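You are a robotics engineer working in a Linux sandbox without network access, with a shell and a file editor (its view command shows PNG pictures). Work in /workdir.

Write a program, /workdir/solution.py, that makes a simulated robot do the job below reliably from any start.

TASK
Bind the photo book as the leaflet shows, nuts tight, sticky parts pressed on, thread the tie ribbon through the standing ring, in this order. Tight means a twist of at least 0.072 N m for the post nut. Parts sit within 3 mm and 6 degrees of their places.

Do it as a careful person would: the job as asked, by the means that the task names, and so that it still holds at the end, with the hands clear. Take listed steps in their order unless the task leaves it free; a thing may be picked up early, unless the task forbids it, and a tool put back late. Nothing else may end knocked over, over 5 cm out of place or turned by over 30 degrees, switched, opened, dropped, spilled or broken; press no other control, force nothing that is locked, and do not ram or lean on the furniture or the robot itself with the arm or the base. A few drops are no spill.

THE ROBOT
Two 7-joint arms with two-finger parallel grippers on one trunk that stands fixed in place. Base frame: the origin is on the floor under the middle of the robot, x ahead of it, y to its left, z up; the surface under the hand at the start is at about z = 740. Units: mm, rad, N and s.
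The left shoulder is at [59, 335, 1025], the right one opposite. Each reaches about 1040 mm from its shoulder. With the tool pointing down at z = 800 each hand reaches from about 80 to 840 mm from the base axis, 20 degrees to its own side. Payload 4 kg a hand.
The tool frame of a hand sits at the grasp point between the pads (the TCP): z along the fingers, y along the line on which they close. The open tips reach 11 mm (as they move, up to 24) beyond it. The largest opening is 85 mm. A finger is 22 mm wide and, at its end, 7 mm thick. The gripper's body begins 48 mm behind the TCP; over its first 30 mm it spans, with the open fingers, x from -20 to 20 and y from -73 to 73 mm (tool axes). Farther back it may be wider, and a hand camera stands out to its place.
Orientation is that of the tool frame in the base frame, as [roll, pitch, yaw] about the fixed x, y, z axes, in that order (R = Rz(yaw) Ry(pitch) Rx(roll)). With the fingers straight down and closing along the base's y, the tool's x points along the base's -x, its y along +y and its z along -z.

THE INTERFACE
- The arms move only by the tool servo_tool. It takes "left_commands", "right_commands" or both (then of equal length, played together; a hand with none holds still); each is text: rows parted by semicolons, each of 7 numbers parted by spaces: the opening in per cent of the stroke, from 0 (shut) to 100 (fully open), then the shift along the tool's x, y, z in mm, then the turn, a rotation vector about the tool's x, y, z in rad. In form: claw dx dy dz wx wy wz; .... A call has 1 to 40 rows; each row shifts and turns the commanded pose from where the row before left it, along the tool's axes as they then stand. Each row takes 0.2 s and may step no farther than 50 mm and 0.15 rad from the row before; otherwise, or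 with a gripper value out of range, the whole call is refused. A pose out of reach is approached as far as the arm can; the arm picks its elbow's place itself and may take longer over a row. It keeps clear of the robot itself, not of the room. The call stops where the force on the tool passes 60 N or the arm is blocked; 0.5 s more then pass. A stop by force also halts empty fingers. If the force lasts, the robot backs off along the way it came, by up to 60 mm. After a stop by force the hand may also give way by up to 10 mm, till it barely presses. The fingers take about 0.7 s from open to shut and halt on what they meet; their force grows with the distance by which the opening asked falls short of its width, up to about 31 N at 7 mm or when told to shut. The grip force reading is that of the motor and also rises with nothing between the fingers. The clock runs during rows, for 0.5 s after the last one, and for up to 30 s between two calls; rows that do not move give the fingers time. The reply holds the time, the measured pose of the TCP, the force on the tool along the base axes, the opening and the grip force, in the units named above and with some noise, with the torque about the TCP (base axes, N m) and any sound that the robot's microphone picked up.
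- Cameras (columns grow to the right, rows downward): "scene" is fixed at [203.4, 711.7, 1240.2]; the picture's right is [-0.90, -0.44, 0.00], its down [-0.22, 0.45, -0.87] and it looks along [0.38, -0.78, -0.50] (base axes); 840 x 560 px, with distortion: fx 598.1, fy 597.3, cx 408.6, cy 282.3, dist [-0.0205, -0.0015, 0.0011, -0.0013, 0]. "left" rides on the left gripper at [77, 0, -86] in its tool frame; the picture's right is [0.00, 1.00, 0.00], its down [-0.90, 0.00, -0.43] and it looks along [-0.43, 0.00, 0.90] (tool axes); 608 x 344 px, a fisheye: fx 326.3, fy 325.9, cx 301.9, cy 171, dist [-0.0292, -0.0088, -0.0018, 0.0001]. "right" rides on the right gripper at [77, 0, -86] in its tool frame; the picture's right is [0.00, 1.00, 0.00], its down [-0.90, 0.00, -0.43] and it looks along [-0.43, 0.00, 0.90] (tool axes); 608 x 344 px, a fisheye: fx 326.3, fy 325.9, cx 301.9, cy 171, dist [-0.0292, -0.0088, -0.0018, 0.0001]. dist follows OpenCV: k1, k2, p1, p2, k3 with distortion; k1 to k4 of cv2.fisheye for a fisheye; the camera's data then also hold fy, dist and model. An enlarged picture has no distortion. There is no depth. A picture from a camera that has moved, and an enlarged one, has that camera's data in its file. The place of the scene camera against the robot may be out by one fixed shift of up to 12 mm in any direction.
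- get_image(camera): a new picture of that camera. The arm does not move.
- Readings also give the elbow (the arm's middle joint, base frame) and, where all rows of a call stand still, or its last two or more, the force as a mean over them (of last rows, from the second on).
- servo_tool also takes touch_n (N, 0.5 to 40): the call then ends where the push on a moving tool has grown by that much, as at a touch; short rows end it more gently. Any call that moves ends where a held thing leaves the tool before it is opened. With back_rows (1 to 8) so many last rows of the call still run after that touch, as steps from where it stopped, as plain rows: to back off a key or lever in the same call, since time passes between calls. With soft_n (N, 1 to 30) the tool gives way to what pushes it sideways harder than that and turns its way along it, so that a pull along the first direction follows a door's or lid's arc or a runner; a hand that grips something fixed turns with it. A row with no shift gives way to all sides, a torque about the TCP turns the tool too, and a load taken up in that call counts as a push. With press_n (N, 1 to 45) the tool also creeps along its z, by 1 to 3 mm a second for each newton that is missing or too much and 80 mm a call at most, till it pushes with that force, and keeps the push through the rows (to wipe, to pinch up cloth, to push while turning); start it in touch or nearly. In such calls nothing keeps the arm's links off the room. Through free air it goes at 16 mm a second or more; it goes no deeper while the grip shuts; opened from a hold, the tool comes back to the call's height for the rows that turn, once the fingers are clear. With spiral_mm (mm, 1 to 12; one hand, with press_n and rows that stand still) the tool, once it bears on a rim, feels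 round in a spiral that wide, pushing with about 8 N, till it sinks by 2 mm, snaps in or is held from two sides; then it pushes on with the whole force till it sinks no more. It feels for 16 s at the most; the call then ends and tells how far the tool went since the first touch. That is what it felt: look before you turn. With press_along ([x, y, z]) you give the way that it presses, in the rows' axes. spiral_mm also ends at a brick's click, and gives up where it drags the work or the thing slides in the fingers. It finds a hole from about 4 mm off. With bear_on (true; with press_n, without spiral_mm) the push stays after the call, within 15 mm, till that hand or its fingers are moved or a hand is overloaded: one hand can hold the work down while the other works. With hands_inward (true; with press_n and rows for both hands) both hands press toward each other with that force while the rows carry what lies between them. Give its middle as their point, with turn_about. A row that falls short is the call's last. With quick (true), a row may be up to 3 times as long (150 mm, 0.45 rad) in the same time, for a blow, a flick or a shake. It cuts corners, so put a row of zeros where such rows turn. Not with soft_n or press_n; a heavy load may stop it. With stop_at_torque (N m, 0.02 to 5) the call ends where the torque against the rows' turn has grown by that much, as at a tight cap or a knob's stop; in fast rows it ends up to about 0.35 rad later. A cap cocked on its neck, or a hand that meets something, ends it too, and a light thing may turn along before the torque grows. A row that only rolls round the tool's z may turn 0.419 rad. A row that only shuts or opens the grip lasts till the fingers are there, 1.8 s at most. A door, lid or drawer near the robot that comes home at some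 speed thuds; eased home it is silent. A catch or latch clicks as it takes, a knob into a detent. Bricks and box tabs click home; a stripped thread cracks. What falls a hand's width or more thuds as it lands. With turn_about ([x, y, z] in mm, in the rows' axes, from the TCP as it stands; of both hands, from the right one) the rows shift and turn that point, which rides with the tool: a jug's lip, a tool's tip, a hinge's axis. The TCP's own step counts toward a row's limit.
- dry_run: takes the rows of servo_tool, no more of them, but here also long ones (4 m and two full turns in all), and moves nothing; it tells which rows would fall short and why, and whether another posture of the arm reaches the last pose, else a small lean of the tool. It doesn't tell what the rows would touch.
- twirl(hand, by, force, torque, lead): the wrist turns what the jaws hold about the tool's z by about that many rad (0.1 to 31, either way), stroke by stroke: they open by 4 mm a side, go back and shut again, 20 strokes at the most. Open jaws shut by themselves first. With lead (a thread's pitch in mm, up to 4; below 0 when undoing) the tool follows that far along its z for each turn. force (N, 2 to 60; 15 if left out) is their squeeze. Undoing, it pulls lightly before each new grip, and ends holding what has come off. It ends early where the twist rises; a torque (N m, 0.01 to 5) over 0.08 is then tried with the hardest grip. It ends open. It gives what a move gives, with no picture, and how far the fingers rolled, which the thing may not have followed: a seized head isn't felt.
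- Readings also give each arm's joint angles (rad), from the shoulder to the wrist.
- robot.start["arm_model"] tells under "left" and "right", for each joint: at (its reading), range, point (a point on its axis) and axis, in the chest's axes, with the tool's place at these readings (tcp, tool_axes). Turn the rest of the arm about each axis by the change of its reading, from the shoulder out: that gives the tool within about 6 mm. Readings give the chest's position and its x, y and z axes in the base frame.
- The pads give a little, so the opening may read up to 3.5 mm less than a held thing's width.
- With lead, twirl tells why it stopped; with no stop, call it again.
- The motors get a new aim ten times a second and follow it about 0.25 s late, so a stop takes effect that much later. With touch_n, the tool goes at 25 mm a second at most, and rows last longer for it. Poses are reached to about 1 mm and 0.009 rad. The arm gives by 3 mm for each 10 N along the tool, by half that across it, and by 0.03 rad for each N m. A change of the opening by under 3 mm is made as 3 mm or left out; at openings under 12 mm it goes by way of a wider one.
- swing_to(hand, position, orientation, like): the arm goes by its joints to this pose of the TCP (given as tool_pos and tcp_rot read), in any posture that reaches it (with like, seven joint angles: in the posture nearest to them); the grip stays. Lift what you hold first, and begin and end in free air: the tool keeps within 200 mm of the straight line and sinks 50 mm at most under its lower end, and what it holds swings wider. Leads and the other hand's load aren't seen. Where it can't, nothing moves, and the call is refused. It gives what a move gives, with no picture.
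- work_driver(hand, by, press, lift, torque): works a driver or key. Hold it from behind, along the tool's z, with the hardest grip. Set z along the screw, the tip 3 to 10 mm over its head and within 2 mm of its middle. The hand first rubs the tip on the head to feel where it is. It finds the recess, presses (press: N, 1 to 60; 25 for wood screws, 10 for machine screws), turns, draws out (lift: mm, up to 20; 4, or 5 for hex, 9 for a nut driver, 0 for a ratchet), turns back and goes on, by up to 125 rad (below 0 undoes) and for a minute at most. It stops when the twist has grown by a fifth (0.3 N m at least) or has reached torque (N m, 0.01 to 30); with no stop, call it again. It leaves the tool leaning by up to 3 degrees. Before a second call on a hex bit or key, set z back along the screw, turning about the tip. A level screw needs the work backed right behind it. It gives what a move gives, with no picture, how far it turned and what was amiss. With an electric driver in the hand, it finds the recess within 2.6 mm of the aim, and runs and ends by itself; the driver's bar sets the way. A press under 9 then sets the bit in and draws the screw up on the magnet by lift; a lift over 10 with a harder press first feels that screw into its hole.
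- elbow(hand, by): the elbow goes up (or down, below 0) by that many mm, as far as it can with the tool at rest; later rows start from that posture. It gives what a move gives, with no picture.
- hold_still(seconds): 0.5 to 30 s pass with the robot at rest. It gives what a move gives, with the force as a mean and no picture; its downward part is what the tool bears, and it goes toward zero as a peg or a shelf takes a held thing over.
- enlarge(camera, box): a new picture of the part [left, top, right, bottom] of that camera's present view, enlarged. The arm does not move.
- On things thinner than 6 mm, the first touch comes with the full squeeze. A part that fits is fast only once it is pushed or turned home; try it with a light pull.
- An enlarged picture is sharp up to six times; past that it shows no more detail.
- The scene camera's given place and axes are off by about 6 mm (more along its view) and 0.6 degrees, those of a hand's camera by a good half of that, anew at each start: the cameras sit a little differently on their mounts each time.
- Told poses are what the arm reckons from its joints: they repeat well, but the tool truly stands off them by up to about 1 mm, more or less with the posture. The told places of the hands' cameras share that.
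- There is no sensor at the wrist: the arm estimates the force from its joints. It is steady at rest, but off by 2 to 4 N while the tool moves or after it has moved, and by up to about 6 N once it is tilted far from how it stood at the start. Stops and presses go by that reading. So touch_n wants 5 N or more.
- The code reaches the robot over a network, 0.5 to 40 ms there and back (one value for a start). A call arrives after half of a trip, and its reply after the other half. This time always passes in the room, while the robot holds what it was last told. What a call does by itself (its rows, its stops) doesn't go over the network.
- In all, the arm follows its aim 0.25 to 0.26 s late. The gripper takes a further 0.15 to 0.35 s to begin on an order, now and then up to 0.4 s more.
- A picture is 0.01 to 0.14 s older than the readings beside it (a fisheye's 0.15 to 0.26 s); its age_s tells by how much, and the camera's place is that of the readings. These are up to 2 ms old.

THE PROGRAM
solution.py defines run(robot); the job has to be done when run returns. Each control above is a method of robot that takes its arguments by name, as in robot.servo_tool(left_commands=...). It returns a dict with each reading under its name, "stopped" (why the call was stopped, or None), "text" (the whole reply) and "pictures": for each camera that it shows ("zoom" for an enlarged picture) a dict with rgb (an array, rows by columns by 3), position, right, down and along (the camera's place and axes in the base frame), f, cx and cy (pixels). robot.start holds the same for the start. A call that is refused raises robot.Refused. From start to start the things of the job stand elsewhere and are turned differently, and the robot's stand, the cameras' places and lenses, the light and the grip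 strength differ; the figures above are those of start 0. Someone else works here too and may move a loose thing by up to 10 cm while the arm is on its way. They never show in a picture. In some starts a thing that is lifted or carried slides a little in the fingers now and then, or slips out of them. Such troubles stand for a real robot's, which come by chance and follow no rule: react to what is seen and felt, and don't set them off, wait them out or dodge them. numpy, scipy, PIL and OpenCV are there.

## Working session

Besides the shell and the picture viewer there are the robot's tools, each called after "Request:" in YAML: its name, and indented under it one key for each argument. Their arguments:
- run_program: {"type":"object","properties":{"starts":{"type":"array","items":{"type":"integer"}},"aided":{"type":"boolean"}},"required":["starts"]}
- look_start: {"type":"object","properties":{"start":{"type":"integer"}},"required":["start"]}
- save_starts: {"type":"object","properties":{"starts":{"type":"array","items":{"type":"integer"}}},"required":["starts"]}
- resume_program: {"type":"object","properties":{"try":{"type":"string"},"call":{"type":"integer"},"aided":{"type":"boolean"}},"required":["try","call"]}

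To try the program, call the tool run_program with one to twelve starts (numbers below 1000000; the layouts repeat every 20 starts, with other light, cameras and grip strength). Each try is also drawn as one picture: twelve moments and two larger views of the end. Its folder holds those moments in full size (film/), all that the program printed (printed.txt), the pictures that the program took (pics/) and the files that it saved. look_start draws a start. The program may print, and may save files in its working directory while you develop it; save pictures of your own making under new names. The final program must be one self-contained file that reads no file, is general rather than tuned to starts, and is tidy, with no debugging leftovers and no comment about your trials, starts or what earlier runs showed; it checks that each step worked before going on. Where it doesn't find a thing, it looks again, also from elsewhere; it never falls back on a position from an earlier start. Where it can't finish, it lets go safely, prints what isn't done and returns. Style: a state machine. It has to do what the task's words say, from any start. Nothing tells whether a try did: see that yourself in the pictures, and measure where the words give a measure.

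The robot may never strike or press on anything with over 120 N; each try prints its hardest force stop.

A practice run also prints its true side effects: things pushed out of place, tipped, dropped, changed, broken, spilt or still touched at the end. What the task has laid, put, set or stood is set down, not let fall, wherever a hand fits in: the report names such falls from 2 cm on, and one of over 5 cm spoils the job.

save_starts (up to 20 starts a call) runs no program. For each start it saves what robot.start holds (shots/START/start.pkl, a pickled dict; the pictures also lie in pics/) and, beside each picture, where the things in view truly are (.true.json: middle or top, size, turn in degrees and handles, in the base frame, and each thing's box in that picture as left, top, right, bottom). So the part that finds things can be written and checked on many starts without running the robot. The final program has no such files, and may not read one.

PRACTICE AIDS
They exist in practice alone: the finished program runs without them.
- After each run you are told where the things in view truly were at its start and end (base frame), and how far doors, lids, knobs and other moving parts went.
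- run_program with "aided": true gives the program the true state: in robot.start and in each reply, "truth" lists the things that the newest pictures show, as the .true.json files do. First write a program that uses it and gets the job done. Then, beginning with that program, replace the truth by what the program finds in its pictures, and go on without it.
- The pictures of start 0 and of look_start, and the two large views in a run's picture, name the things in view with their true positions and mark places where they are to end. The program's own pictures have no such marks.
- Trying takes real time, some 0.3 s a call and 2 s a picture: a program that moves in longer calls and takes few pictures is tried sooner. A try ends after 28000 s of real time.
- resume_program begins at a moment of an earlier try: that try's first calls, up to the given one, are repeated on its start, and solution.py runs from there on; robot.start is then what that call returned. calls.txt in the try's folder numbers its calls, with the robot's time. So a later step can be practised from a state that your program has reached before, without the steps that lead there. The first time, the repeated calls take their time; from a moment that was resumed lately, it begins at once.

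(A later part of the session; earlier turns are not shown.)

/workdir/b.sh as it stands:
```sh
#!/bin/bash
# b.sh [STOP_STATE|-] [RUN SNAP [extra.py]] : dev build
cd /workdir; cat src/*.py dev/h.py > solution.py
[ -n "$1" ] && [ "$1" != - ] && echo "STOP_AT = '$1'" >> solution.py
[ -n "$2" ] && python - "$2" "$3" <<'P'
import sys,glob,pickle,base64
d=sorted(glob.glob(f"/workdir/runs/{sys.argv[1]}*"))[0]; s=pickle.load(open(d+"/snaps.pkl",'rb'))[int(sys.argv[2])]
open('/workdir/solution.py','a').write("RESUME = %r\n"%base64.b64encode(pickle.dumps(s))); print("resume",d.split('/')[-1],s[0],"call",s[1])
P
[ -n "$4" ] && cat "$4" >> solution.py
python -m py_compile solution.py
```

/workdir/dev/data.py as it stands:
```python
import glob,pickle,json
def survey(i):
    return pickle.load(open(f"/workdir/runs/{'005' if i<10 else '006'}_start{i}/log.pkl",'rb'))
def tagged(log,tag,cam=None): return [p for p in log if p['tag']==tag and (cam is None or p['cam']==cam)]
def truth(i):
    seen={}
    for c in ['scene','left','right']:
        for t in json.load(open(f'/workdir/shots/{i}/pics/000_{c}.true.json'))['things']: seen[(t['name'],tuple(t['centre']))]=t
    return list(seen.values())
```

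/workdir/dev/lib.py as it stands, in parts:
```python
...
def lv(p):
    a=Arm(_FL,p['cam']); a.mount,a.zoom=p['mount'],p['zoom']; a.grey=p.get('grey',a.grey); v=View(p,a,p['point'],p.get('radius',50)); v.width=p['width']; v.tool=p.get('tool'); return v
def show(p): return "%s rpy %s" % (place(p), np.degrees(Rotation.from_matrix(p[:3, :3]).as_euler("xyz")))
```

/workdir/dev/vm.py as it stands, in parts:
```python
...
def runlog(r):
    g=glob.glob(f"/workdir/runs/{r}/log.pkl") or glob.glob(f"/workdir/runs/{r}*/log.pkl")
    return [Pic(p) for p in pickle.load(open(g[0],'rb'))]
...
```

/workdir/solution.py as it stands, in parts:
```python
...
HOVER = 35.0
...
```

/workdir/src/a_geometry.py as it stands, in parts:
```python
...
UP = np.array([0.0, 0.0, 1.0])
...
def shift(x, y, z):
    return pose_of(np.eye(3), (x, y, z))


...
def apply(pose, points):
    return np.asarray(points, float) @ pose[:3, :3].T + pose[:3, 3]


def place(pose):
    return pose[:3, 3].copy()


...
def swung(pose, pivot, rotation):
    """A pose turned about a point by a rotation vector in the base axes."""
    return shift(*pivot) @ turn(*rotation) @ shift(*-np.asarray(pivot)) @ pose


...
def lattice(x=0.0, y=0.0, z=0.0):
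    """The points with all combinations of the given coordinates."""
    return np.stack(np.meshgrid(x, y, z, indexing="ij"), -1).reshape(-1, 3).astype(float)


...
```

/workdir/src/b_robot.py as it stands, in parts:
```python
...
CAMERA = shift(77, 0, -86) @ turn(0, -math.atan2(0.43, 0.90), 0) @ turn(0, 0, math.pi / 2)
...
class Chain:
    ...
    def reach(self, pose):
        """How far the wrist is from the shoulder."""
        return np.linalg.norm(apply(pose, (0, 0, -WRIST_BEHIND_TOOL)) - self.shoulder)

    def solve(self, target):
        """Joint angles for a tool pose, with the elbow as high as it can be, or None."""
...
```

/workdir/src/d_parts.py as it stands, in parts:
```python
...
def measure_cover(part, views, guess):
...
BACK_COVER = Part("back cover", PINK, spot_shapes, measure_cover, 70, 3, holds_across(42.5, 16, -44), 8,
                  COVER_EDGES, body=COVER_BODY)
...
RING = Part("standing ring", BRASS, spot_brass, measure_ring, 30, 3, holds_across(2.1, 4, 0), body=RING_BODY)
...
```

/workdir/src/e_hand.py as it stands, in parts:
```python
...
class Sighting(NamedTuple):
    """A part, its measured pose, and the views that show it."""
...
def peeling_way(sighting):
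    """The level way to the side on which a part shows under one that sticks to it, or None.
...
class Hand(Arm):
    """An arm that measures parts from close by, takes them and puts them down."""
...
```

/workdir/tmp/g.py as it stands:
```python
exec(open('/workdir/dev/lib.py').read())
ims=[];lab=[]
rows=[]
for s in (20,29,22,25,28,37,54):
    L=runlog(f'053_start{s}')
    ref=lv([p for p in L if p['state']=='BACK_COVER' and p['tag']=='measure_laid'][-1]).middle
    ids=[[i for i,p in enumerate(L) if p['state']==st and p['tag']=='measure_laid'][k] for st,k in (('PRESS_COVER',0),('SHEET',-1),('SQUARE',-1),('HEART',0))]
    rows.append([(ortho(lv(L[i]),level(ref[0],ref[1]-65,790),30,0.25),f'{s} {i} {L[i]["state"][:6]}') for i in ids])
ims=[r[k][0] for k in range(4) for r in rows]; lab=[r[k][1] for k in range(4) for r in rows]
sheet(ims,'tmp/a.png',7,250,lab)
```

```bash
cd /workdir && python - <<'P'
exec(open('/workdir/dev/lib.py').read())
for r,part,ids in (('054_start31',RING,(21,22,23)),('054_start95',RING,(21,22,23)),('054_start46',RING,(21,22,23)),('054_start95',BACK_COVER,(15,16,17)),('054_start46',BACK_COVER,(15,16,17)),('054_start49',RING,(21,22,23)),('054_start45',RING,(21,22,23))):
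    L=runlog(r); vs=[lv(L[i]) for i in ids]; pose=L[ids[0]]['fits'][-1][1]
    if part is BACK_COVER: pose=measure_cover(part,vs,L[ids[0]]['fits'][0][0])
    way=peeling_way(Sighting(part,pose,vs)); print(r,part.name,show(pose),way)
    if way is not None:
        tool=L[ids[-1]+1]['tool']@shift(0,0,HOVER); a=Hand(_FL,'right')
        corners=apply(pose,part.body); pivot=place(pose)+way*((corners-place(pose))@way).max()
        for ang in (0,25,35,45):
            t=swung(tool,pivot,math.radians(ang)*np.cross(UP,way)); q=a.chain.solve(t)
            print('   ',ang,round(a.chain.reach(t)),None if q is None else q.round(2),'cam z',place(t@CAMERA)[2].round(),'body z',apply(t,lattice((-20,20),(-58,58),-48))[:,2].min().round())
P
```

```text
054_start31 standing ring [ 636.59 -439.27  756.25] rpy [ 0.32  0.28 75.25] [-1.   -0.08  0.  ]
    0 589 [-0.19  0.91 -0.    1.28  0.    0.95  1.49] cam z 875.0 body z 837.0
    25 447 [-0.27  0.73  0.    1.85 -0.75  0.21  2.29] cam z 880.0 body z 810.0
    35 395 [-0.32  0.74 -0.    2.02 -2.27  0.29 -2.43] cam z 876.0 body z 795.0
    45 352 [-0.37  0.8   0.    2.17 -2.6   0.63 -2.04] cam z 868.0 body z 780.0
054_start95 standing ring [ 642.45 -205.14  757.84] rpy [   0.2     0.96 -144.21] [-1.    0.06 -0.  ]
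    0 593 [ 0.21  0.92 -0.    1.27 -0.    0.94  1.99] cam z 876.0 body z 837.0
    25 452 [0.29 0.74 0.   1.84 0.81 0.2  1.14] cam z 850.0 body z 811.0
    35 401 [ 0.34  0.74  0.    2.01  2.31  0.3  -0.41] cam z 835.0 body z 798.0
    45 359 [ 0.39  0.81  0.    2.15  2.61  0.64 -0.77] cam z 817.0 body z 783.0
054_start46 standing ring [ 371.43 -179.64  756.18] rpy [  -0.73   -1.83 -166.22] [-0.34 -0.94  0.  ]
    0 352 [ 0.43  0.54 -0.    2.18 -0.04  0.42 -0.15] cam z 874.0 body z 835.0
    25 265 [ 0.03  0.56  0.    2.45 -1.63  0.42  1.82] cam z 887.0 body z 809.0
    35 247 [-0.55  0.75 -0.52  2.49 -2.    0.3   2.42] cam z 885.0 body z 795.0
    45 242 None cam z 879.0 body z 780.0
054_start95 back cover [ 525.99 -363.32  753.92] rpy [   4.76    5.6  -133.98] [0.69 0.72 0.  ]
    0 456 [-0.02  0.67 -0.    1.82 -0.02  0.53  0.83] cam z 889.0 body z 837.0
    25 569 [0.18 0.89 0.   1.38 0.3  1.13 0.48] cam z 853.0 body z 832.0
    35 614 [ 0.23  1.02 -0.    1.17  0.35  1.37  0.45] cam z 834.0 body z 825.0
    45 657 [ 0.28  1.17 -0.    0.93  0.41  1.62  0.46] cam z 811.0 body z 815.0
054_start46 back cover [ 483.2  -422.11  751.71] rpy [ -1.73 -12.53 116.17] None
054_start49 standing ring [ 503.41 -189.22  751.69] rpy [ 1.8  26.17 -7.16] None
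054_start45 standing ring [ 471.42 -305.94  752.64] rpy [  2.48  34.18 -88.09] None
```

```bash
cd /workdir && echo "GUARD = 47" > dev/g.py && ./b.sh - "" "" dev/g.py && python -m pyflakes solution.py 2>/dev/null | head; cp -r src src_bak_055
```

```text
(no output)
```

Request:
run_program:
  starts: [111,115,112,114,108,117,101,103,106,110,116,118]

```text
start 111: the program ran to its end; ended at 1560 s after 786 calls; force stops 0; side effects: none; picture: runs/055_start111/film.png
truly, at the start (base frame, mm): green cover tag middle [552.0, -437.0, 755.0], turned -90.0 degrees; back cover middle [515.0, -275.0, 774.0], turned -101.0 degrees; blue photo page middle [564.0, 135.0, 756.0], turned -91.0 degrees; spacer strip middle [635.0, -254.0, 755.0], turned -90.0 degrees; yellow photo page middle [644.0, 267.0, 756.0], turned -88.0 degrees; spacer strip middle [635.0, -302.0, 755.0], turned -90.0 degrees; purple photo page middle [481.0, 133.0, 756.0], turned -87.0 degrees; spacer strip middle [635.0, -350.0, 755.0], turned -90.0 degrees; orange photo page middle [647.0, 137.0, 756.0], turned -90.0 degrees; spacer strip middle [635.0, -398.0, 755.0], turned -90.0 degrees; teal photo page middle [478.0, 263.0, 756.0], turned -88.0 degrees; spacer strip middle [635.0, -446.0, 755.0], turned -90.0 degrees; front cover middle [561.0, 265.0, 755.0], turned -89.0 degrees; white cover tag middle [469.0, -265.0, 755.0], turned -90.0 degrees; heart sticker middle [470.0, -342.0, 756.0], turned -90.0 degrees; standing ring middle [638.0, -440.0, 767.0], turned -16.0 degrees
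truly, at the end (base frame, mm): green cover tag middle [635.0, -139.0, 789.0], turned -90.0 degrees; back cover middle [635.0, -94.0, 809.0], turned -90.0 degrees; blue photo page middle [635.0, -94.0, 795.0], turned -90.0 degrees; spacer strip middle [635.0, -50.0, 796.0], turned -90.0 degrees; yellow photo page middle [636.0, -93.0, 800.0], turned -90.0 degrees; spacer strip middle [635.0, -49.0, 801.0], turned -90.0 degrees; purple photo page middle [635.0, -93.0, 805.0], turned -89.0 degrees; spacer strip middle [634.0, -49.0, 806.0], turned -89.0 degrees; orange photo page middle [635.0, -93.0, 810.0], turned -90.0 degrees; spacer strip middle [635.0, -49.0, 811.0], turned -90.0 degrees; teal photo page middle [635.0, -93.0, 815.0], turned -90.0 degrees; spacer strip middle [635.0, -49.0, 816.0], turned -90.0 degrees; front cover middle [635.0, -93.0, 819.0], turned -89.0 degrees; white cover tag middle [470.0, -264.0, 755.0], turned -90.0 degrees; heart sticker middle [471.0, -341.0, 756.0], turned -90.0 degrees; standing ring middle [533.0, -136.0, 762.0], turned -1.0 degrees

start 115: the program ran to its end; ended at 1261 s after 696 calls; force stops 0; side effects: none; picture: runs/055_start115/film.png
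truly, at the start (base frame, mm): green cover tag middle [552.0, -337.0, 756.0], turned -90.0 degrees; back cover middle [523.0, -363.0, 772.0], turned -134.0 degrees; blue photo page middle [561.0, 205.0, 756.0], turned -94.0 degrees; spacer strip middle [635.0, -154.0, 755.0], turned -90.0 degrees; yellow photo page middle [648.0, 333.0, 756.0], turned -91.0 degrees; spacer strip middle [635.0, -202.0, 755.0], turned -90.0 degrees; purple photo page middle [478.0, 208.0, 756.0], turned -90.0 degrees; spacer strip middle [635.0, -250.0, 755.0], turned -90.0 degrees; orange photo page middle [644.0, 203.0, 756.0], turned -93.0 degrees; spacer strip middle [635.0, -298.0, 755.0], turned -90.0 degrees; teal photo page middle [482.0, 338.0, 756.0], turned -91.0 degrees; spacer strip middle [635.0, -346.0, 755.0], turned -90.0 degrees; front cover middle [565.0, 335.0, 755.0], turned -92.0 degrees; white cover tag middle [469.0, -165.0, 755.0], turned -90.0 degrees; heart sticker middle [470.0, -242.0, 756.0], turned -90.0 degrees; standing ring middle [642.0, -205.0, 767.0], turned -144.0 degrees
truly, at the end (base frame, mm): green cover tag middle [527.0, 77.0, 753.0], turned -47.0 degrees; back cover middle [526.0, 40.0, 772.0], turned -91.0 degrees; blue photo page middle [561.0, 205.0, 756.0], turned -94.0 degrees; spacer strip middle [635.0, -154.0, 755.0], turned -90.0 degrees; yellow photo page middle [648.0, 333.0, 756.0], turned -91.0 degrees; spacer strip middle [637.0, -202.0, 755.0], turned -89.0 degrees; purple photo page middle [478.0, 208.0, 756.0], turned -90.0 degrees; spacer strip middle [635.0, -250.0, 755.0], turned -90.0 degrees; orange photo page middle [644.0, 203.0, 756.0], turned -93.0 degrees; spacer strip middle [635.0, -298.0, 755.0], turned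 -90.0 degrees; teal photo page middle [482.0, 338.0, 756.0], turned -91.0 degrees; spacer strip middle [635.0, -346.0, 755.0], turned -90.0 degrees; front cover middle [565.0, 335.0, 755.0], turned -92.0 degrees; white cover tag middle [469.0, -165.0, 755.0], turned -90.0 degrees; heart sticker middle [470.0, -242.0, 756.0], turned -90.0 degrees; standing ring middle [532.0, -36.0, 762.0], turned 180.0 degrees

start 112: the program ran to its end; ended at 1658 s after 796 calls; force stops 0; side effects: none; picture: runs/055_start112/film.png
truly, at the start (base frame, mm): green cover tag middle [398.0, -376.0, 755.0], turned -88.0 degrees; back cover middle [391.0, -221.0, 773.0], turned -88.0 degrees; blue photo page middle [401.0, 190.0, 756.0], turned -90.0 degrees; spacer strip middle [473.0, -190.0, 755.0], turned -88.0 degrees; yellow photo page middle [479.0, 323.0, 756.0], turned -87.0 degrees; spacer strip middle [475.0, -238.0, 755.0], turned -88.0 degrees; purple photo page middle [318.0, 187.0, 756.0], turned -86.0 degrees; spacer strip middle [477.0, -286.0, 755.0], turned -88.0 degrees; orange photo page middle [483.0, 193.0, 756.0], turned -89.0 degrees; spacer strip middle [479.0, -334.0, 755.0], turned -88.0 degrees; teal photo page middle [313.0, 317.0, 756.0], turned -87.0 degrees; spacer strip middle [481.0, -382.0, 755.0], turned -88.0 degrees; front cover middle [396.0, 320.0, 755.0], turned -88.0 degrees; white cover tag middle [308.0, -208.0, 755.0], turned -88.0 degrees; heart sticker middle [312.0, -285.0, 756.0], turned -88.0 degrees; standing ring middle [350.0, -398.0, 756.0], turned -14.0 degrees
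truly, at the end (base frame, mm): green cover tag middle [485.0, -91.0, 789.0], turned -90.0 degrees; back cover middle [485.0, -44.0, 809.0], turned -90.0 degrees; blue photo page middle [485.0, -45.0, 795.0], turned -90.0 degrees; spacer strip middle [485.0, -1.0, 796.0], turned -90.0 degrees; yellow photo page middle [485.0, -45.0, 800.0], turned -91.0 degrees; spacer strip middle [484.0, 0.0, 801.0], turned -90.0 degrees; purple photo page middle [485.0, -45.0, 805.0], turned -91.0 degrees; spacer strip middle [484.0, -1.0, 806.0], turned -91.0 degrees; orange photo page middle [485.0, -45.0, 810.0], turned -91.0 degrees; spacer strip middle [486.0, 0.0, 811.0], turned -91.0 degrees; teal photo page middle [485.0, -45.0, 815.0], turned -91.0 degrees; spacer strip middle [485.0, 0.0, 816.0], turned -90.0 degrees; front cover middle [485.0, -45.0, 819.0], turned -90.0 degrees; white cover tag middle [305.0, -211.0, 755.0], turned -87.0 degrees; heart sticker middle [311.0, -288.0, 756.0], turned -87.0 degrees; standing ring middle [384.0, -88.0, 762.0], turned 0.0 degrees

start 114: the program ran to its end; ended at 1545 s after 785 calls; force stops 0; side effects: none; picture: runs/055_start114/film.png
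truly, at the start (base frame, mm): green cover tag middle [398.0, -454.0, 755.0], turned -90.0 degrees; back cover middle [306.0, -280.0, 775.0], turned -62.0 degrees; blue photo page middle [393.0, 141.0, 756.0], turned -95.0 degrees; spacer strip middle [481.0, -272.0, 755.0], turned -90.0 degrees; yellow photo page middle [482.0, 266.0, 756.0], turned -92.0 degrees; spacer strip middle [481.0, -320.0, 755.0], turned -90.0 degrees; purple photo page middle [310.0, 145.0, 756.0], turned -91.0 degrees; spacer strip middle [481.0, -368.0, 755.0], turned -90.0 degrees; orange photo page middle [476.0, 137.0, 756.0], turned -94.0 degrees; spacer strip middle [481.0, -416.0, 755.0], turned -90.0 degrees; teal photo page middle [317.0, 275.0, 756.0], turned -92.0 degrees; spacer strip middle [481.0, -464.0, 755.0], turned -90.0 degrees; front cover middle [399.0, 271.0, 755.0], turned -93.0 degrees; white cover tag middle [315.0, -282.0, 755.0], turned -90.0 degrees; heart sticker middle [316.0, -359.0, 756.0], turned -90.0 degrees; standing ring middle [391.0, -271.0, 761.0], turned -160.0 degrees
truly, at the end (base frame, mm): green cover tag middle [485.0, -144.0, 789.0], turned -87.0 degrees; back cover middle [485.0, -96.0, 809.0], turned -90.0 degrees; blue photo page middle [485.0, -96.0, 795.0], turned -90.0 degrees; spacer strip middle [485.0, -52.0, 796.0], turned -90.0 degrees; yellow photo page middle [485.0, -96.0, 800.0], turned -90.0 degrees; spacer strip middle [485.0, -51.0, 801.0], turned -90.0 degrees; purple photo page middle [485.0, -96.0, 805.0], turned -89.0 degrees; spacer strip middle [485.0, -51.0, 806.0], turned -89.0 degrees; orange photo page middle [485.0, -95.0, 810.0], turned -90.0 degrees; spacer strip middle [484.0, -51.0, 811.0], turned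 -90.0 degrees; teal photo page middle [485.0, -95.0, 815.0], turned -90.0 degrees; spacer strip middle [485.0, -51.0, 816.0], turned -90.0 degrees; front cover middle [485.0, -95.0, 819.0], turned -90.0 degrees; white cover tag middle [315.0, -282.0, 755.0], turned -90.0 degrees; heart sticker middle [316.0, -359.0, 756.0], turned -90.0 degrees; standing ring middle [383.0, -139.0, 762.0], turned 1.0 degrees

start 108: the program ran to its end; ended at 659 s after 309 calls; force stops 0; side effects: none; picture: runs/055_start108/film.png
truly, at the start (base frame, mm): green cover tag middle [602.0, -287.0, 755.0], turned -90.0 degrees; back cover middle [510.0, -116.0, 775.0], turned 82.0 degrees; blue photo page middle [584.0, 266.0, 756.0], turned -92.0 degrees; spacer strip middle [685.0, -104.0, 755.0], turned -90.0 degrees; yellow photo page middle [666.0, 396.0, 756.0], turned -89.0 degrees; spacer strip middle [685.0, -152.0, 755.0], turned -90.0 degrees; purple photo page middle [501.0, 265.0, 756.0], turned -88.0 degrees; spacer strip middle [685.0, -200.0, 755.0], turned -90.0 degrees; orange photo page middle [667.0, 266.0, 756.0], turned -91.0 degrees; spacer strip middle [685.0, -248.0, 755.0], turned -90.0 degrees; teal photo page middle [500.0, 395.0, 756.0], turned -89.0 degrees; spacer strip middle [685.0, -296.0, 755.0], turned -90.0 degrees; front cover middle [583.0, 396.0, 755.0], turned -90.0 degrees; heart sticker middle [520.0, -192.0, 756.0], turned -90.0 degrees; standing ring middle [546.0, -204.0, 756.0], turned -109.0 degrees; post nut middle [521.0, -337.0, 748.0], turned 61.0 degrees
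truly, at the end (base frame, mm): green cover tag middle [602.0, -287.0, 755.0], turned -90.0 degrees; back cover middle [575.0, 91.0, 771.0], turned -90.0 degrees; blue photo page middle [584.0, 266.0, 756.0], turned -92.0 degrees; spacer strip middle [685.0, -104.0, 755.0], turned -90.0 degrees; yellow photo page middle [666.0, 396.0, 756.0], turned -89.0 degrees; spacer strip middle [685.0, -152.0, 755.0], turned -90.0 degrees; purple photo page middle [501.0, 265.0, 756.0], turned -88.0 degrees; spacer strip middle [685.0, -200.0, 755.0], turned -90.0 degrees; orange photo page middle [667.0, 266.0, 756.0], turned -91.0 degrees; spacer strip middle [685.0, -248.0, 755.0], turned -90.0 degrees; teal photo page middle [500.0, 395.0, 756.0], turned -89.0 degrees; spacer strip middle [685.0, -296.0, 755.0], turned -90.0 degrees; front cover middle [583.0, 396.0, 755.0], turned -90.0 degrees; white cover tag middle [519.0, -115.0, 755.0], turned -90.0 degrees; heart sticker middle [520.0, -192.0, 756.0], turned -90.0 degrees; standing ring middle [583.0, 14.0, 762.0], turned -180.0 degrees

start 117: the program ran to its end; ended at 1589 s after 763 calls; force stops 0; side effects: none; picture: runs/055_start117/film.png
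truly, at the start (base frame, mm): green cover tag middle [580.0, -326.0, 755.0], turned -93.0 degrees; back cover middle [588.0, -172.0, 773.0], turned -93.0 degrees; blue photo page middle [600.0, 206.0, 756.0], turned -97.0 degrees; spacer strip middle [673.0, -148.0, 755.0], turned -93.0 degrees; yellow photo page middle [695.0, 328.0, 756.0], turned -94.0 degrees; spacer strip middle [670.0, -196.0, 755.0], turned -93.0 degrees; purple photo page middle [517.0, 214.0, 756.0], turned -93.0 degrees; spacer strip middle [667.0, -244.0, 755.0], turned -93.0 degrees; orange photo page middle [682.0, 198.0, 756.0], turned -96.0 degrees; spacer strip middle [665.0, -292.0, 755.0], turned -93.0 degrees; teal photo page middle [530.0, 343.0, 756.0], turned -94.0 degrees; spacer strip middle [662.0, -339.0, 755.0], turned -89.0 degrees; front cover middle [612.0, 335.0, 755.0], turned -95.0 degrees; white cover tag middle [507.0, -150.0, 755.0], turned -93.0 degrees; heart sticker middle [503.0, -227.0, 756.0], turned -93.0 degrees; standing ring middle [661.0, -389.0, 750.0], turned 171.0 degrees
truly, at the end (base frame, mm): green cover tag middle [686.0, -41.0, 789.0], turned -90.0 degrees; back cover middle [685.0, 4.0, 809.0], turned -90.0 degrees; blue photo page middle [685.0, 4.0, 795.0], turned -90.0 degrees; spacer strip middle [685.0, 48.0, 796.0], turned -90.0 degrees; yellow photo page middle [685.0, 3.0, 800.0], turned -90.0 degrees; spacer strip middle [685.0, 48.0, 801.0], turned -89.0 degrees; purple photo page middle [685.0, 3.0, 805.0], turned -89.0 degrees; spacer strip middle [685.0, 48.0, 806.0], turned -90.0 degrees; orange photo page middle [685.0, 3.0, 810.0], turned -90.0 degrees; spacer strip middle [685.0, 48.0, 811.0], turned -90.0 degrees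; teal photo page middle [685.0, 4.0, 815.0], turned -90.0 degrees; spacer strip middle [684.0, 49.0, 816.0], turned -90.0 degrees; front cover middle [685.0, 5.0, 819.0], turned -90.0 degrees; white cover tag middle [507.0, -150.0, 755.0], turned -93.0 degrees; heart sticker middle [503.0, -227.0, 756.0], turned -93.0 degrees; standing ring middle [581.0, -37.0, 762.0], turned -180.0 degrees

start 101: the program ran to its end; ended at 977 s after 589 calls; force stops 0; side effects: none; picture: runs/055_start101/film.png
truly, at the start (base frame, mm): green cover tag middle [436.0, -399.0, 755.0], turned -89.0 degrees; back cover middle [389.0, -205.0, 774.0], turned -174.0 degrees; blue photo page middle [470.0, 166.0, 756.0], turned -91.0 degrees; spacer strip middle [515.0, -214.0, 755.0], turned -89.0 degrees; yellow photo page middle [550.0, 298.0, 756.0], turned -88.0 degrees; spacer strip middle [516.0, -262.0, 755.0], turned -89.0 degrees; purple photo page middle [387.0, 164.0, 756.0], turned -87.0 degrees; spacer strip middle [517.0, -310.0, 755.0], turned -89.0 degrees; orange photo page middle [553.0, 168.0, 756.0], turned -90.0 degrees; spacer strip middle [518.0, -358.0, 755.0], turned -89.0 degrees; teal photo page middle [384.0, 294.0, 756.0], turned -88.0 degrees; spacer strip middle [519.0, -406.0, 755.0], turned -89.0 degrees; front cover middle [467.0, 296.0, 755.0], turned -89.0 degrees; white cover tag middle [349.0, -229.0, 755.0], turned -89.0 degrees; heart sticker middle [352.0, -306.0, 756.0], turned -89.0 degrees; standing ring middle [468.0, -274.0, 759.0], turned 125.0 degrees
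truly, at the end (base frame, mm): green cover tag middle [535.0, -90.0, 789.0], turned -90.0 degrees; back cover middle [535.0, -44.0, 809.0], turned -90.0 degrees; blue photo page middle [535.0, -45.0, 795.0], turned -90.0 degrees; spacer strip middle [515.0, -214.0, 755.0], turned -89.0 degrees; yellow photo page middle [550.0, 298.0, 756.0], turned -88.0 degrees; spacer strip middle [516.0, -262.0, 755.0], turned -89.0 degrees; purple photo page middle [387.0, 164.0, 756.0], turned -87.0 degrees; spacer strip middle [517.0, -310.0, 755.0], turned -89.0 degrees; orange photo page middle [553.0, 168.0, 756.0], turned -90.0 degrees; spacer strip middle [518.0, -358.0, 755.0], turned -89.0 degrees; teal photo page middle [384.0, 294.0, 756.0], turned -88.0 degrees; spacer strip middle [519.0, -406.0, 755.0], turned -89.0 degrees; front cover middle [467.0, 296.0, 755.0], turned -89.0 degrees; white cover tag middle [349.0, -229.0, 755.0], turned -89.0 degrees; heart sticker middle [352.0, -306.0, 756.0], turned -89.0 degrees; standing ring middle [432.0, -86.0, 762.0], turned 179.0 degrees

start 103: the program ran to its end; ended at 1608 s after 864 calls; force stops 0; side effects: none; picture: runs/055_start103/film.png
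truly, at the start (base frame, mm): green cover tag middle [502.0, -287.0, 755.0], turned -90.0 degrees; back cover middle [467.0, -115.0, 774.0], turned -162.0 degrees; blue photo page middle [493.0, 242.0, 756.0], turned -93.0 degrees; spacer strip middle [585.0, -104.0, 755.0], turned -90.0 degrees; yellow photo page middle [578.0, 371.0, 756.0], turned -90.0 degrees; spacer strip middle [585.0, -152.0, 755.0], turned -90.0 degrees; purple photo page middle [410.0, 243.0, 756.0], turned -89.0 degrees; spacer strip middle [585.0, -200.0, 755.0], turned -90.0 degrees; orange photo page middle [576.0, 241.0, 756.0], turned -92.0 degrees; spacer strip middle [585.0, -248.0, 755.0], turned -90.0 degrees; teal photo page middle [412.0, 373.0, 756.0], turned -90.0 degrees; spacer strip middle [586.0, -295.0, 755.0], turned -94.0 degrees; front cover middle [495.0, 372.0, 755.0], turned -91.0 degrees; white cover tag middle [419.0, -115.0, 755.0], turned -90.0 degrees; heart sticker middle [420.0, -192.0, 756.0], turned -90.0 degrees; standing ring middle [556.0, -341.0, 750.0], turned -7.0 degrees
truly, at the end (base frame, mm): green cover tag middle [584.0, 9.0, 790.0], turned -90.0 degrees; back cover middle [585.0, 56.0, 810.0], turned -90.0 degrees; blue photo page middle [585.0, 56.0, 796.0], turned -90.0 degrees; spacer strip middle [585.0, 100.0, 797.0], turned -90.0 degrees; yellow photo page middle [586.0, 57.0, 801.0], turned -90.0 degrees; spacer strip middle [586.0, 101.0, 802.0], turned -90.0 degrees; purple photo page middle [586.0, 57.0, 806.0], turned -90.0 degrees; spacer strip middle [586.0, 101.0, 806.0], turned -90.0 degrees; orange photo page middle [586.0, 57.0, 811.0], turned -90.0 degrees; spacer strip middle [584.0, 101.0, 811.0], turned -90.0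 degrees; teal photo page middle [586.0, 57.0, 816.0], turned -90.0 degrees; spacer strip middle [586.0, 101.0, 816.0], turned -90.0 degrees; front cover middle [586.0, 57.0, 820.0], turned -90.0 degrees; white cover tag middle [419.0, -115.0, 755.0], turned -90.0 degrees; heart sticker middle [420.0, -192.0, 756.0], turned -90.0 degrees; standing ring middle [484.0, 14.0, 762.0], turned 0.0 degrees

start 106: the program ran to its end; ended at 1590 s after 766 calls; force stops 0; side effects: none; picture: runs/055_start106/film.png
truly, at the start (base frame, mm): green cover tag middle [450.0, -381.0, 758.0], turned -90.0 degrees; back cover middle [485.0, -424.0, 770.0], turned 116.0 degrees; blue photo page middle [454.0, 181.0, 756.0], turned -89.0 degrees; spacer strip middle [532.0, -197.0, 755.0], turned -90.0 degrees; yellow photo page middle [529.0, 316.0, 756.0], turned -86.0 degrees; spacer strip middle [532.0, -245.0, 755.0], turned -90.0 degrees; purple photo page middle [371.0, 176.0, 756.0], turned -85.0 degrees; spacer strip middle [533.0, -293.0, 755.0], turned -90.0 degrees; orange photo page middle [537.0, 186.0, 756.0], turned -88.0 degrees; spacer strip middle [533.0, -341.0, 755.0], turned -90.0 degrees; teal photo page middle [364.0, 306.0, 756.0], turned -86.0 degrees; spacer strip middle [535.0, -389.0, 755.0], turned -90.0 degrees; front cover middle [446.0, 311.0, 755.0], turned -87.0 degrees; white cover tag middle [366.0, -209.0, 755.0], turned -90.0 degrees; heart sticker middle [367.0, -286.0, 756.0], turned -90.0 degrees; standing ring middle [371.0, -179.0, 766.0], turned 105.0 degrees
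truly, at the end (base frame, mm): green cover tag middle [535.0, -90.0, 789.0], turned -90.0 degrees; back cover middle [536.0, -44.0, 809.0], turned -90.0 degrees; blue photo page middle [535.0, -45.0, 795.0], turned -90.0 degrees; spacer strip middle [536.0, -1.0, 796.0], turned -90.0 degrees; yellow photo page middle [536.0, -45.0, 800.0], turned -90.0 degrees; spacer strip middle [537.0, -1.0, 801.0], turned -90.0 degrees; purple photo page middle [537.0, -45.0, 805.0], turned -90.0 degrees; spacer strip middle [536.0, 0.0, 806.0], turned -90.0 degrees; orange photo page middle [536.0, -45.0, 810.0], turned -90.0 degrees; spacer strip middle [536.0, 0.0, 811.0], turned -90.0 degrees; teal photo page middle [536.0, -45.0, 815.0], turned -90.0 degrees; spacer strip middle [536.0, 0.0, 816.0], turned -89.0 degrees; front cover middle [536.0, -44.0, 819.0], turned -89.0 degrees; white cover tag middle [364.0, -214.0, 755.0], turned -89.0 degrees; heart sticker middle [366.0, -291.0, 756.0], turned -89.0 degrees; standing ring middle [434.0, -87.0, 762.0], turned -179.0 degrees

start 110: the program ran to its end; ended at 1513 s after 860 calls; force stops 0; side effects: none; picture: runs/055_start110/film.png
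truly, at the start (base frame, mm): green cover tag middle [501.0, -287.0, 755.0], turned -86.0 degrees; back cover middle [447.0, -251.0, 770.0], turned -114.0 degrees; blue photo page middle [512.0, 235.0, 756.0], turned -90.0 degrees; spacer strip middle [570.0, -99.0, 755.0], turned -86.0 degrees; yellow photo page middle [592.0, 367.0, 756.0], turned -87.0 degrees; spacer strip middle [574.0, -146.0, 755.0], turned -86.0 degrees; purple photo page middle [429.0, 232.0, 756.0], turned -86.0 degrees; spacer strip middle [577.0, -194.0, 755.0], turned -86.0 degrees; orange photo page middle [595.0, 237.0, 756.0], turned -89.0 degrees; spacer strip middle [581.0, -242.0, 755.0], turned -86.0 degrees; teal photo page middle [426.0, 362.0, 756.0], turned -87.0 degrees; spacer strip middle [584.0, -290.0, 755.0], turned -86.0 degrees; front cover middle [509.0, 365.0, 755.0], turned -88.0 degrees; white cover tag middle [405.0, -122.0, 755.0], turned -86.0 degrees; heart sticker middle [412.0, -199.0, 756.0], turned -86.0 degrees; standing ring middle [545.0, -265.0, 756.0], turned -66.0 degrees
truly, at the end (base frame, mm): green cover tag middle [585.0, 9.0, 789.0], turned -90.0 degrees; back cover middle [585.0, 56.0, 809.0], turned -90.0 degrees; blue photo page middle [585.0, 55.0, 795.0], turned -90.0 degrees; spacer strip middle [585.0, 100.0, 796.0], turned -90.0 degrees; yellow photo page middle [585.0, 55.0, 800.0], turned -90.0 degrees; spacer strip middle [585.0, 100.0, 801.0], turned -89.0 degrees; purple photo page middle [584.0, 55.0, 805.0], turned -91.0 degrees; spacer strip middle [584.0, 101.0, 806.0], turned -91.0 degrees; orange photo page middle [584.0, 56.0, 810.0], turned -91.0 degrees; spacer strip middle [584.0, 100.0, 811.0], turned -91.0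 degrees; teal photo page middle [584.0, 56.0, 815.0], turned -91.0 degrees; spacer strip middle [584.0, 100.0, 816.0], turned -91.0 degrees; front cover middle [584.0, 57.0, 819.0], turned -91.0 degrees; white cover tag middle [405.0, -122.0, 755.0], turned -86.0 degrees; heart sticker middle [412.0, -199.0, 756.0], turned -86.0 degrees; standing ring middle [545.0, -265.0, 756.0], turned -66.0 degrees

start 116: the program ran to its end; ended at 1364 s after 726 calls; force stops 0; side effects: none; picture: runs/055_start116/film.png
truly, at the start (base frame, mm): green cover tag middle [486.0, -306.0, 755.0], turned -87.0 degrees; back cover middle [479.0, -151.0, 773.0], turned -87.0 degrees; blue photo page middle [503.0, 282.0, 756.0], turned -98.0 degrees; spacer strip middle [561.0, -119.0, 755.0], turned -87.0 degrees; yellow photo page middle [599.0, 403.0, 756.0], turned -95.0 degrees; spacer strip middle [563.0, -167.0, 755.0], turned -87.0 degrees; purple photo page middle [421.0, 291.0, 756.0], turned -94.0 degrees; spacer strip middle [565.0, -215.0, 755.0], turned -87.0 degrees; orange photo page middle [586.0, 274.0, 756.0], turned -97.0 degrees; spacer strip middle [567.0, -263.0, 755.0], turned -87.0 degrees; teal photo page middle [434.0, 420.0, 756.0], turned -95.0 degrees; spacer strip middle [570.0, -311.0, 755.0], turned -87.0 degrees; front cover middle [516.0, 411.0, 755.0], turned -96.0 degrees; white cover tag middle [395.0, -138.0, 755.0], turned -87.0 degrees; heart sticker middle [400.0, -215.0, 756.0], turned -87.0 degrees; standing ring middle [382.0, -129.0, 766.0], turned 53.0 degrees
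truly, at the end (base frame, mm): green cover tag middle [580.0, -40.0, 789.0], turned -93.0 degrees; back cover middle [583.0, 6.0, 809.0], turned -93.0 degrees; blue photo page middle [583.0, 5.0, 796.0], turned -93.0 degrees; spacer strip middle [585.0, 49.0, 797.0], turned -93.0 degrees; yellow photo page middle [597.0, 404.0, 756.0], turned -95.0 degrees; spacer strip middle [563.0, -171.0, 755.0], turned -88.0 degrees; purple photo page middle [421.0, 291.0, 756.0], turned -94.0 degrees; spacer strip middle [565.0, -218.0, 755.0], turned -88.0 degrees; orange photo page middle [586.0, 273.0, 756.0], turned -97.0 degrees; spacer strip middle [567.0, -267.0, 755.0], turned -88.0 degrees; teal photo page middle [434.0, 420.0, 756.0], turned -95.0 degrees; spacer strip middle [569.0, -314.0, 755.0], turned -88.0 degrees; front cover middle [516.0, 411.0, 755.0], turned -96.0 degrees; white cover tag middle [396.0, -140.0, 755.0], turned -88.0 degrees; heart sticker middle [399.0, -217.0, 756.0], turned -88.0 degrees; standing ring middle [478.0, -31.0, 762.0], turned -3.0 degrees

start 118: the program ran to its end; ended at 1632 s after 804 calls; force stops 0; side effects: none; picture: runs/055_start118/film.png
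truly, at the start (base frame, mm): green cover tag middle [552.0, -437.0, 755.0], turned -90.0 degrees; back cover middle [508.0, -254.0, 774.0], turned 6.0 degrees; blue photo page middle [570.0, 135.0, 756.0], turned -88.0 degrees; spacer strip middle [635.0, -254.0, 755.0], turned -90.0 degrees; yellow photo page middle [644.0, 270.0, 756.0], turned -85.0 degrees; spacer strip middle [635.0, -302.0, 755.0], turned -90.0 degrees; purple photo page middle [487.0, 130.0, 756.0], turned -84.0 degrees; spacer strip middle [635.0, -350.0, 755.0], turned -89.0 degrees; orange photo page middle [653.0, 140.0, 756.0], turned -87.0 degrees; spacer strip middle [635.0, -398.0, 755.0], turned -90.0 degrees; teal photo page middle [478.0, 259.0, 756.0], turned -85.0 degrees; spacer strip middle [635.0, -446.0, 755.0], turned -90.0 degrees; front cover middle [561.0, 265.0, 755.0], turned -86.0 degrees; white cover tag middle [469.0, -265.0, 755.0], turned -90.0 degrees; heart sticker middle [470.0, -342.0, 756.0], turned -90.0 degrees; standing ring middle [678.0, -346.0, 755.0], turned 2.0 degrees
truly, at the end (base frame, mm): green cover tag middle [635.0, -141.0, 789.0], turned -90.0 degrees; back cover middle [635.0, -94.0, 809.0], turned -90.0 degrees; blue photo page middle [635.0, -95.0, 795.0], turned -90.0 degrees; spacer strip middle [635.0, -50.0, 796.0], turned -90.0 degrees; yellow photo page middle [635.0, -95.0, 800.0], turned -89.0 degrees; spacer strip middle [634.0, -50.0, 801.0], turned -89.0 degrees; purple photo page middle [634.0, -95.0, 805.0], turned -90.0 degrees; spacer strip middle [634.0, -50.0, 806.0], turned -90.0 degrees; orange photo page middle [635.0, -95.0, 810.0], turned -89.0 degrees; spacer strip middle [635.0, -50.0, 811.0], turned -90.0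 degrees; teal photo page middle [635.0, -95.0, 815.0], turned -90.0 degrees; spacer strip middle [635.0, -50.0, 816.0], turned -90.0 degrees; front cover middle [635.0, -95.0, 819.0], turned -89.0 degrees; white cover tag middle [470.0, -265.0, 755.0], turned -90.0 degrees; heart sticker middle [471.0, -342.0, 756.0], turned -90.0 degrees; standing ring middle [532.0, -136.0, 762.0], turned 90.0 degrees
```

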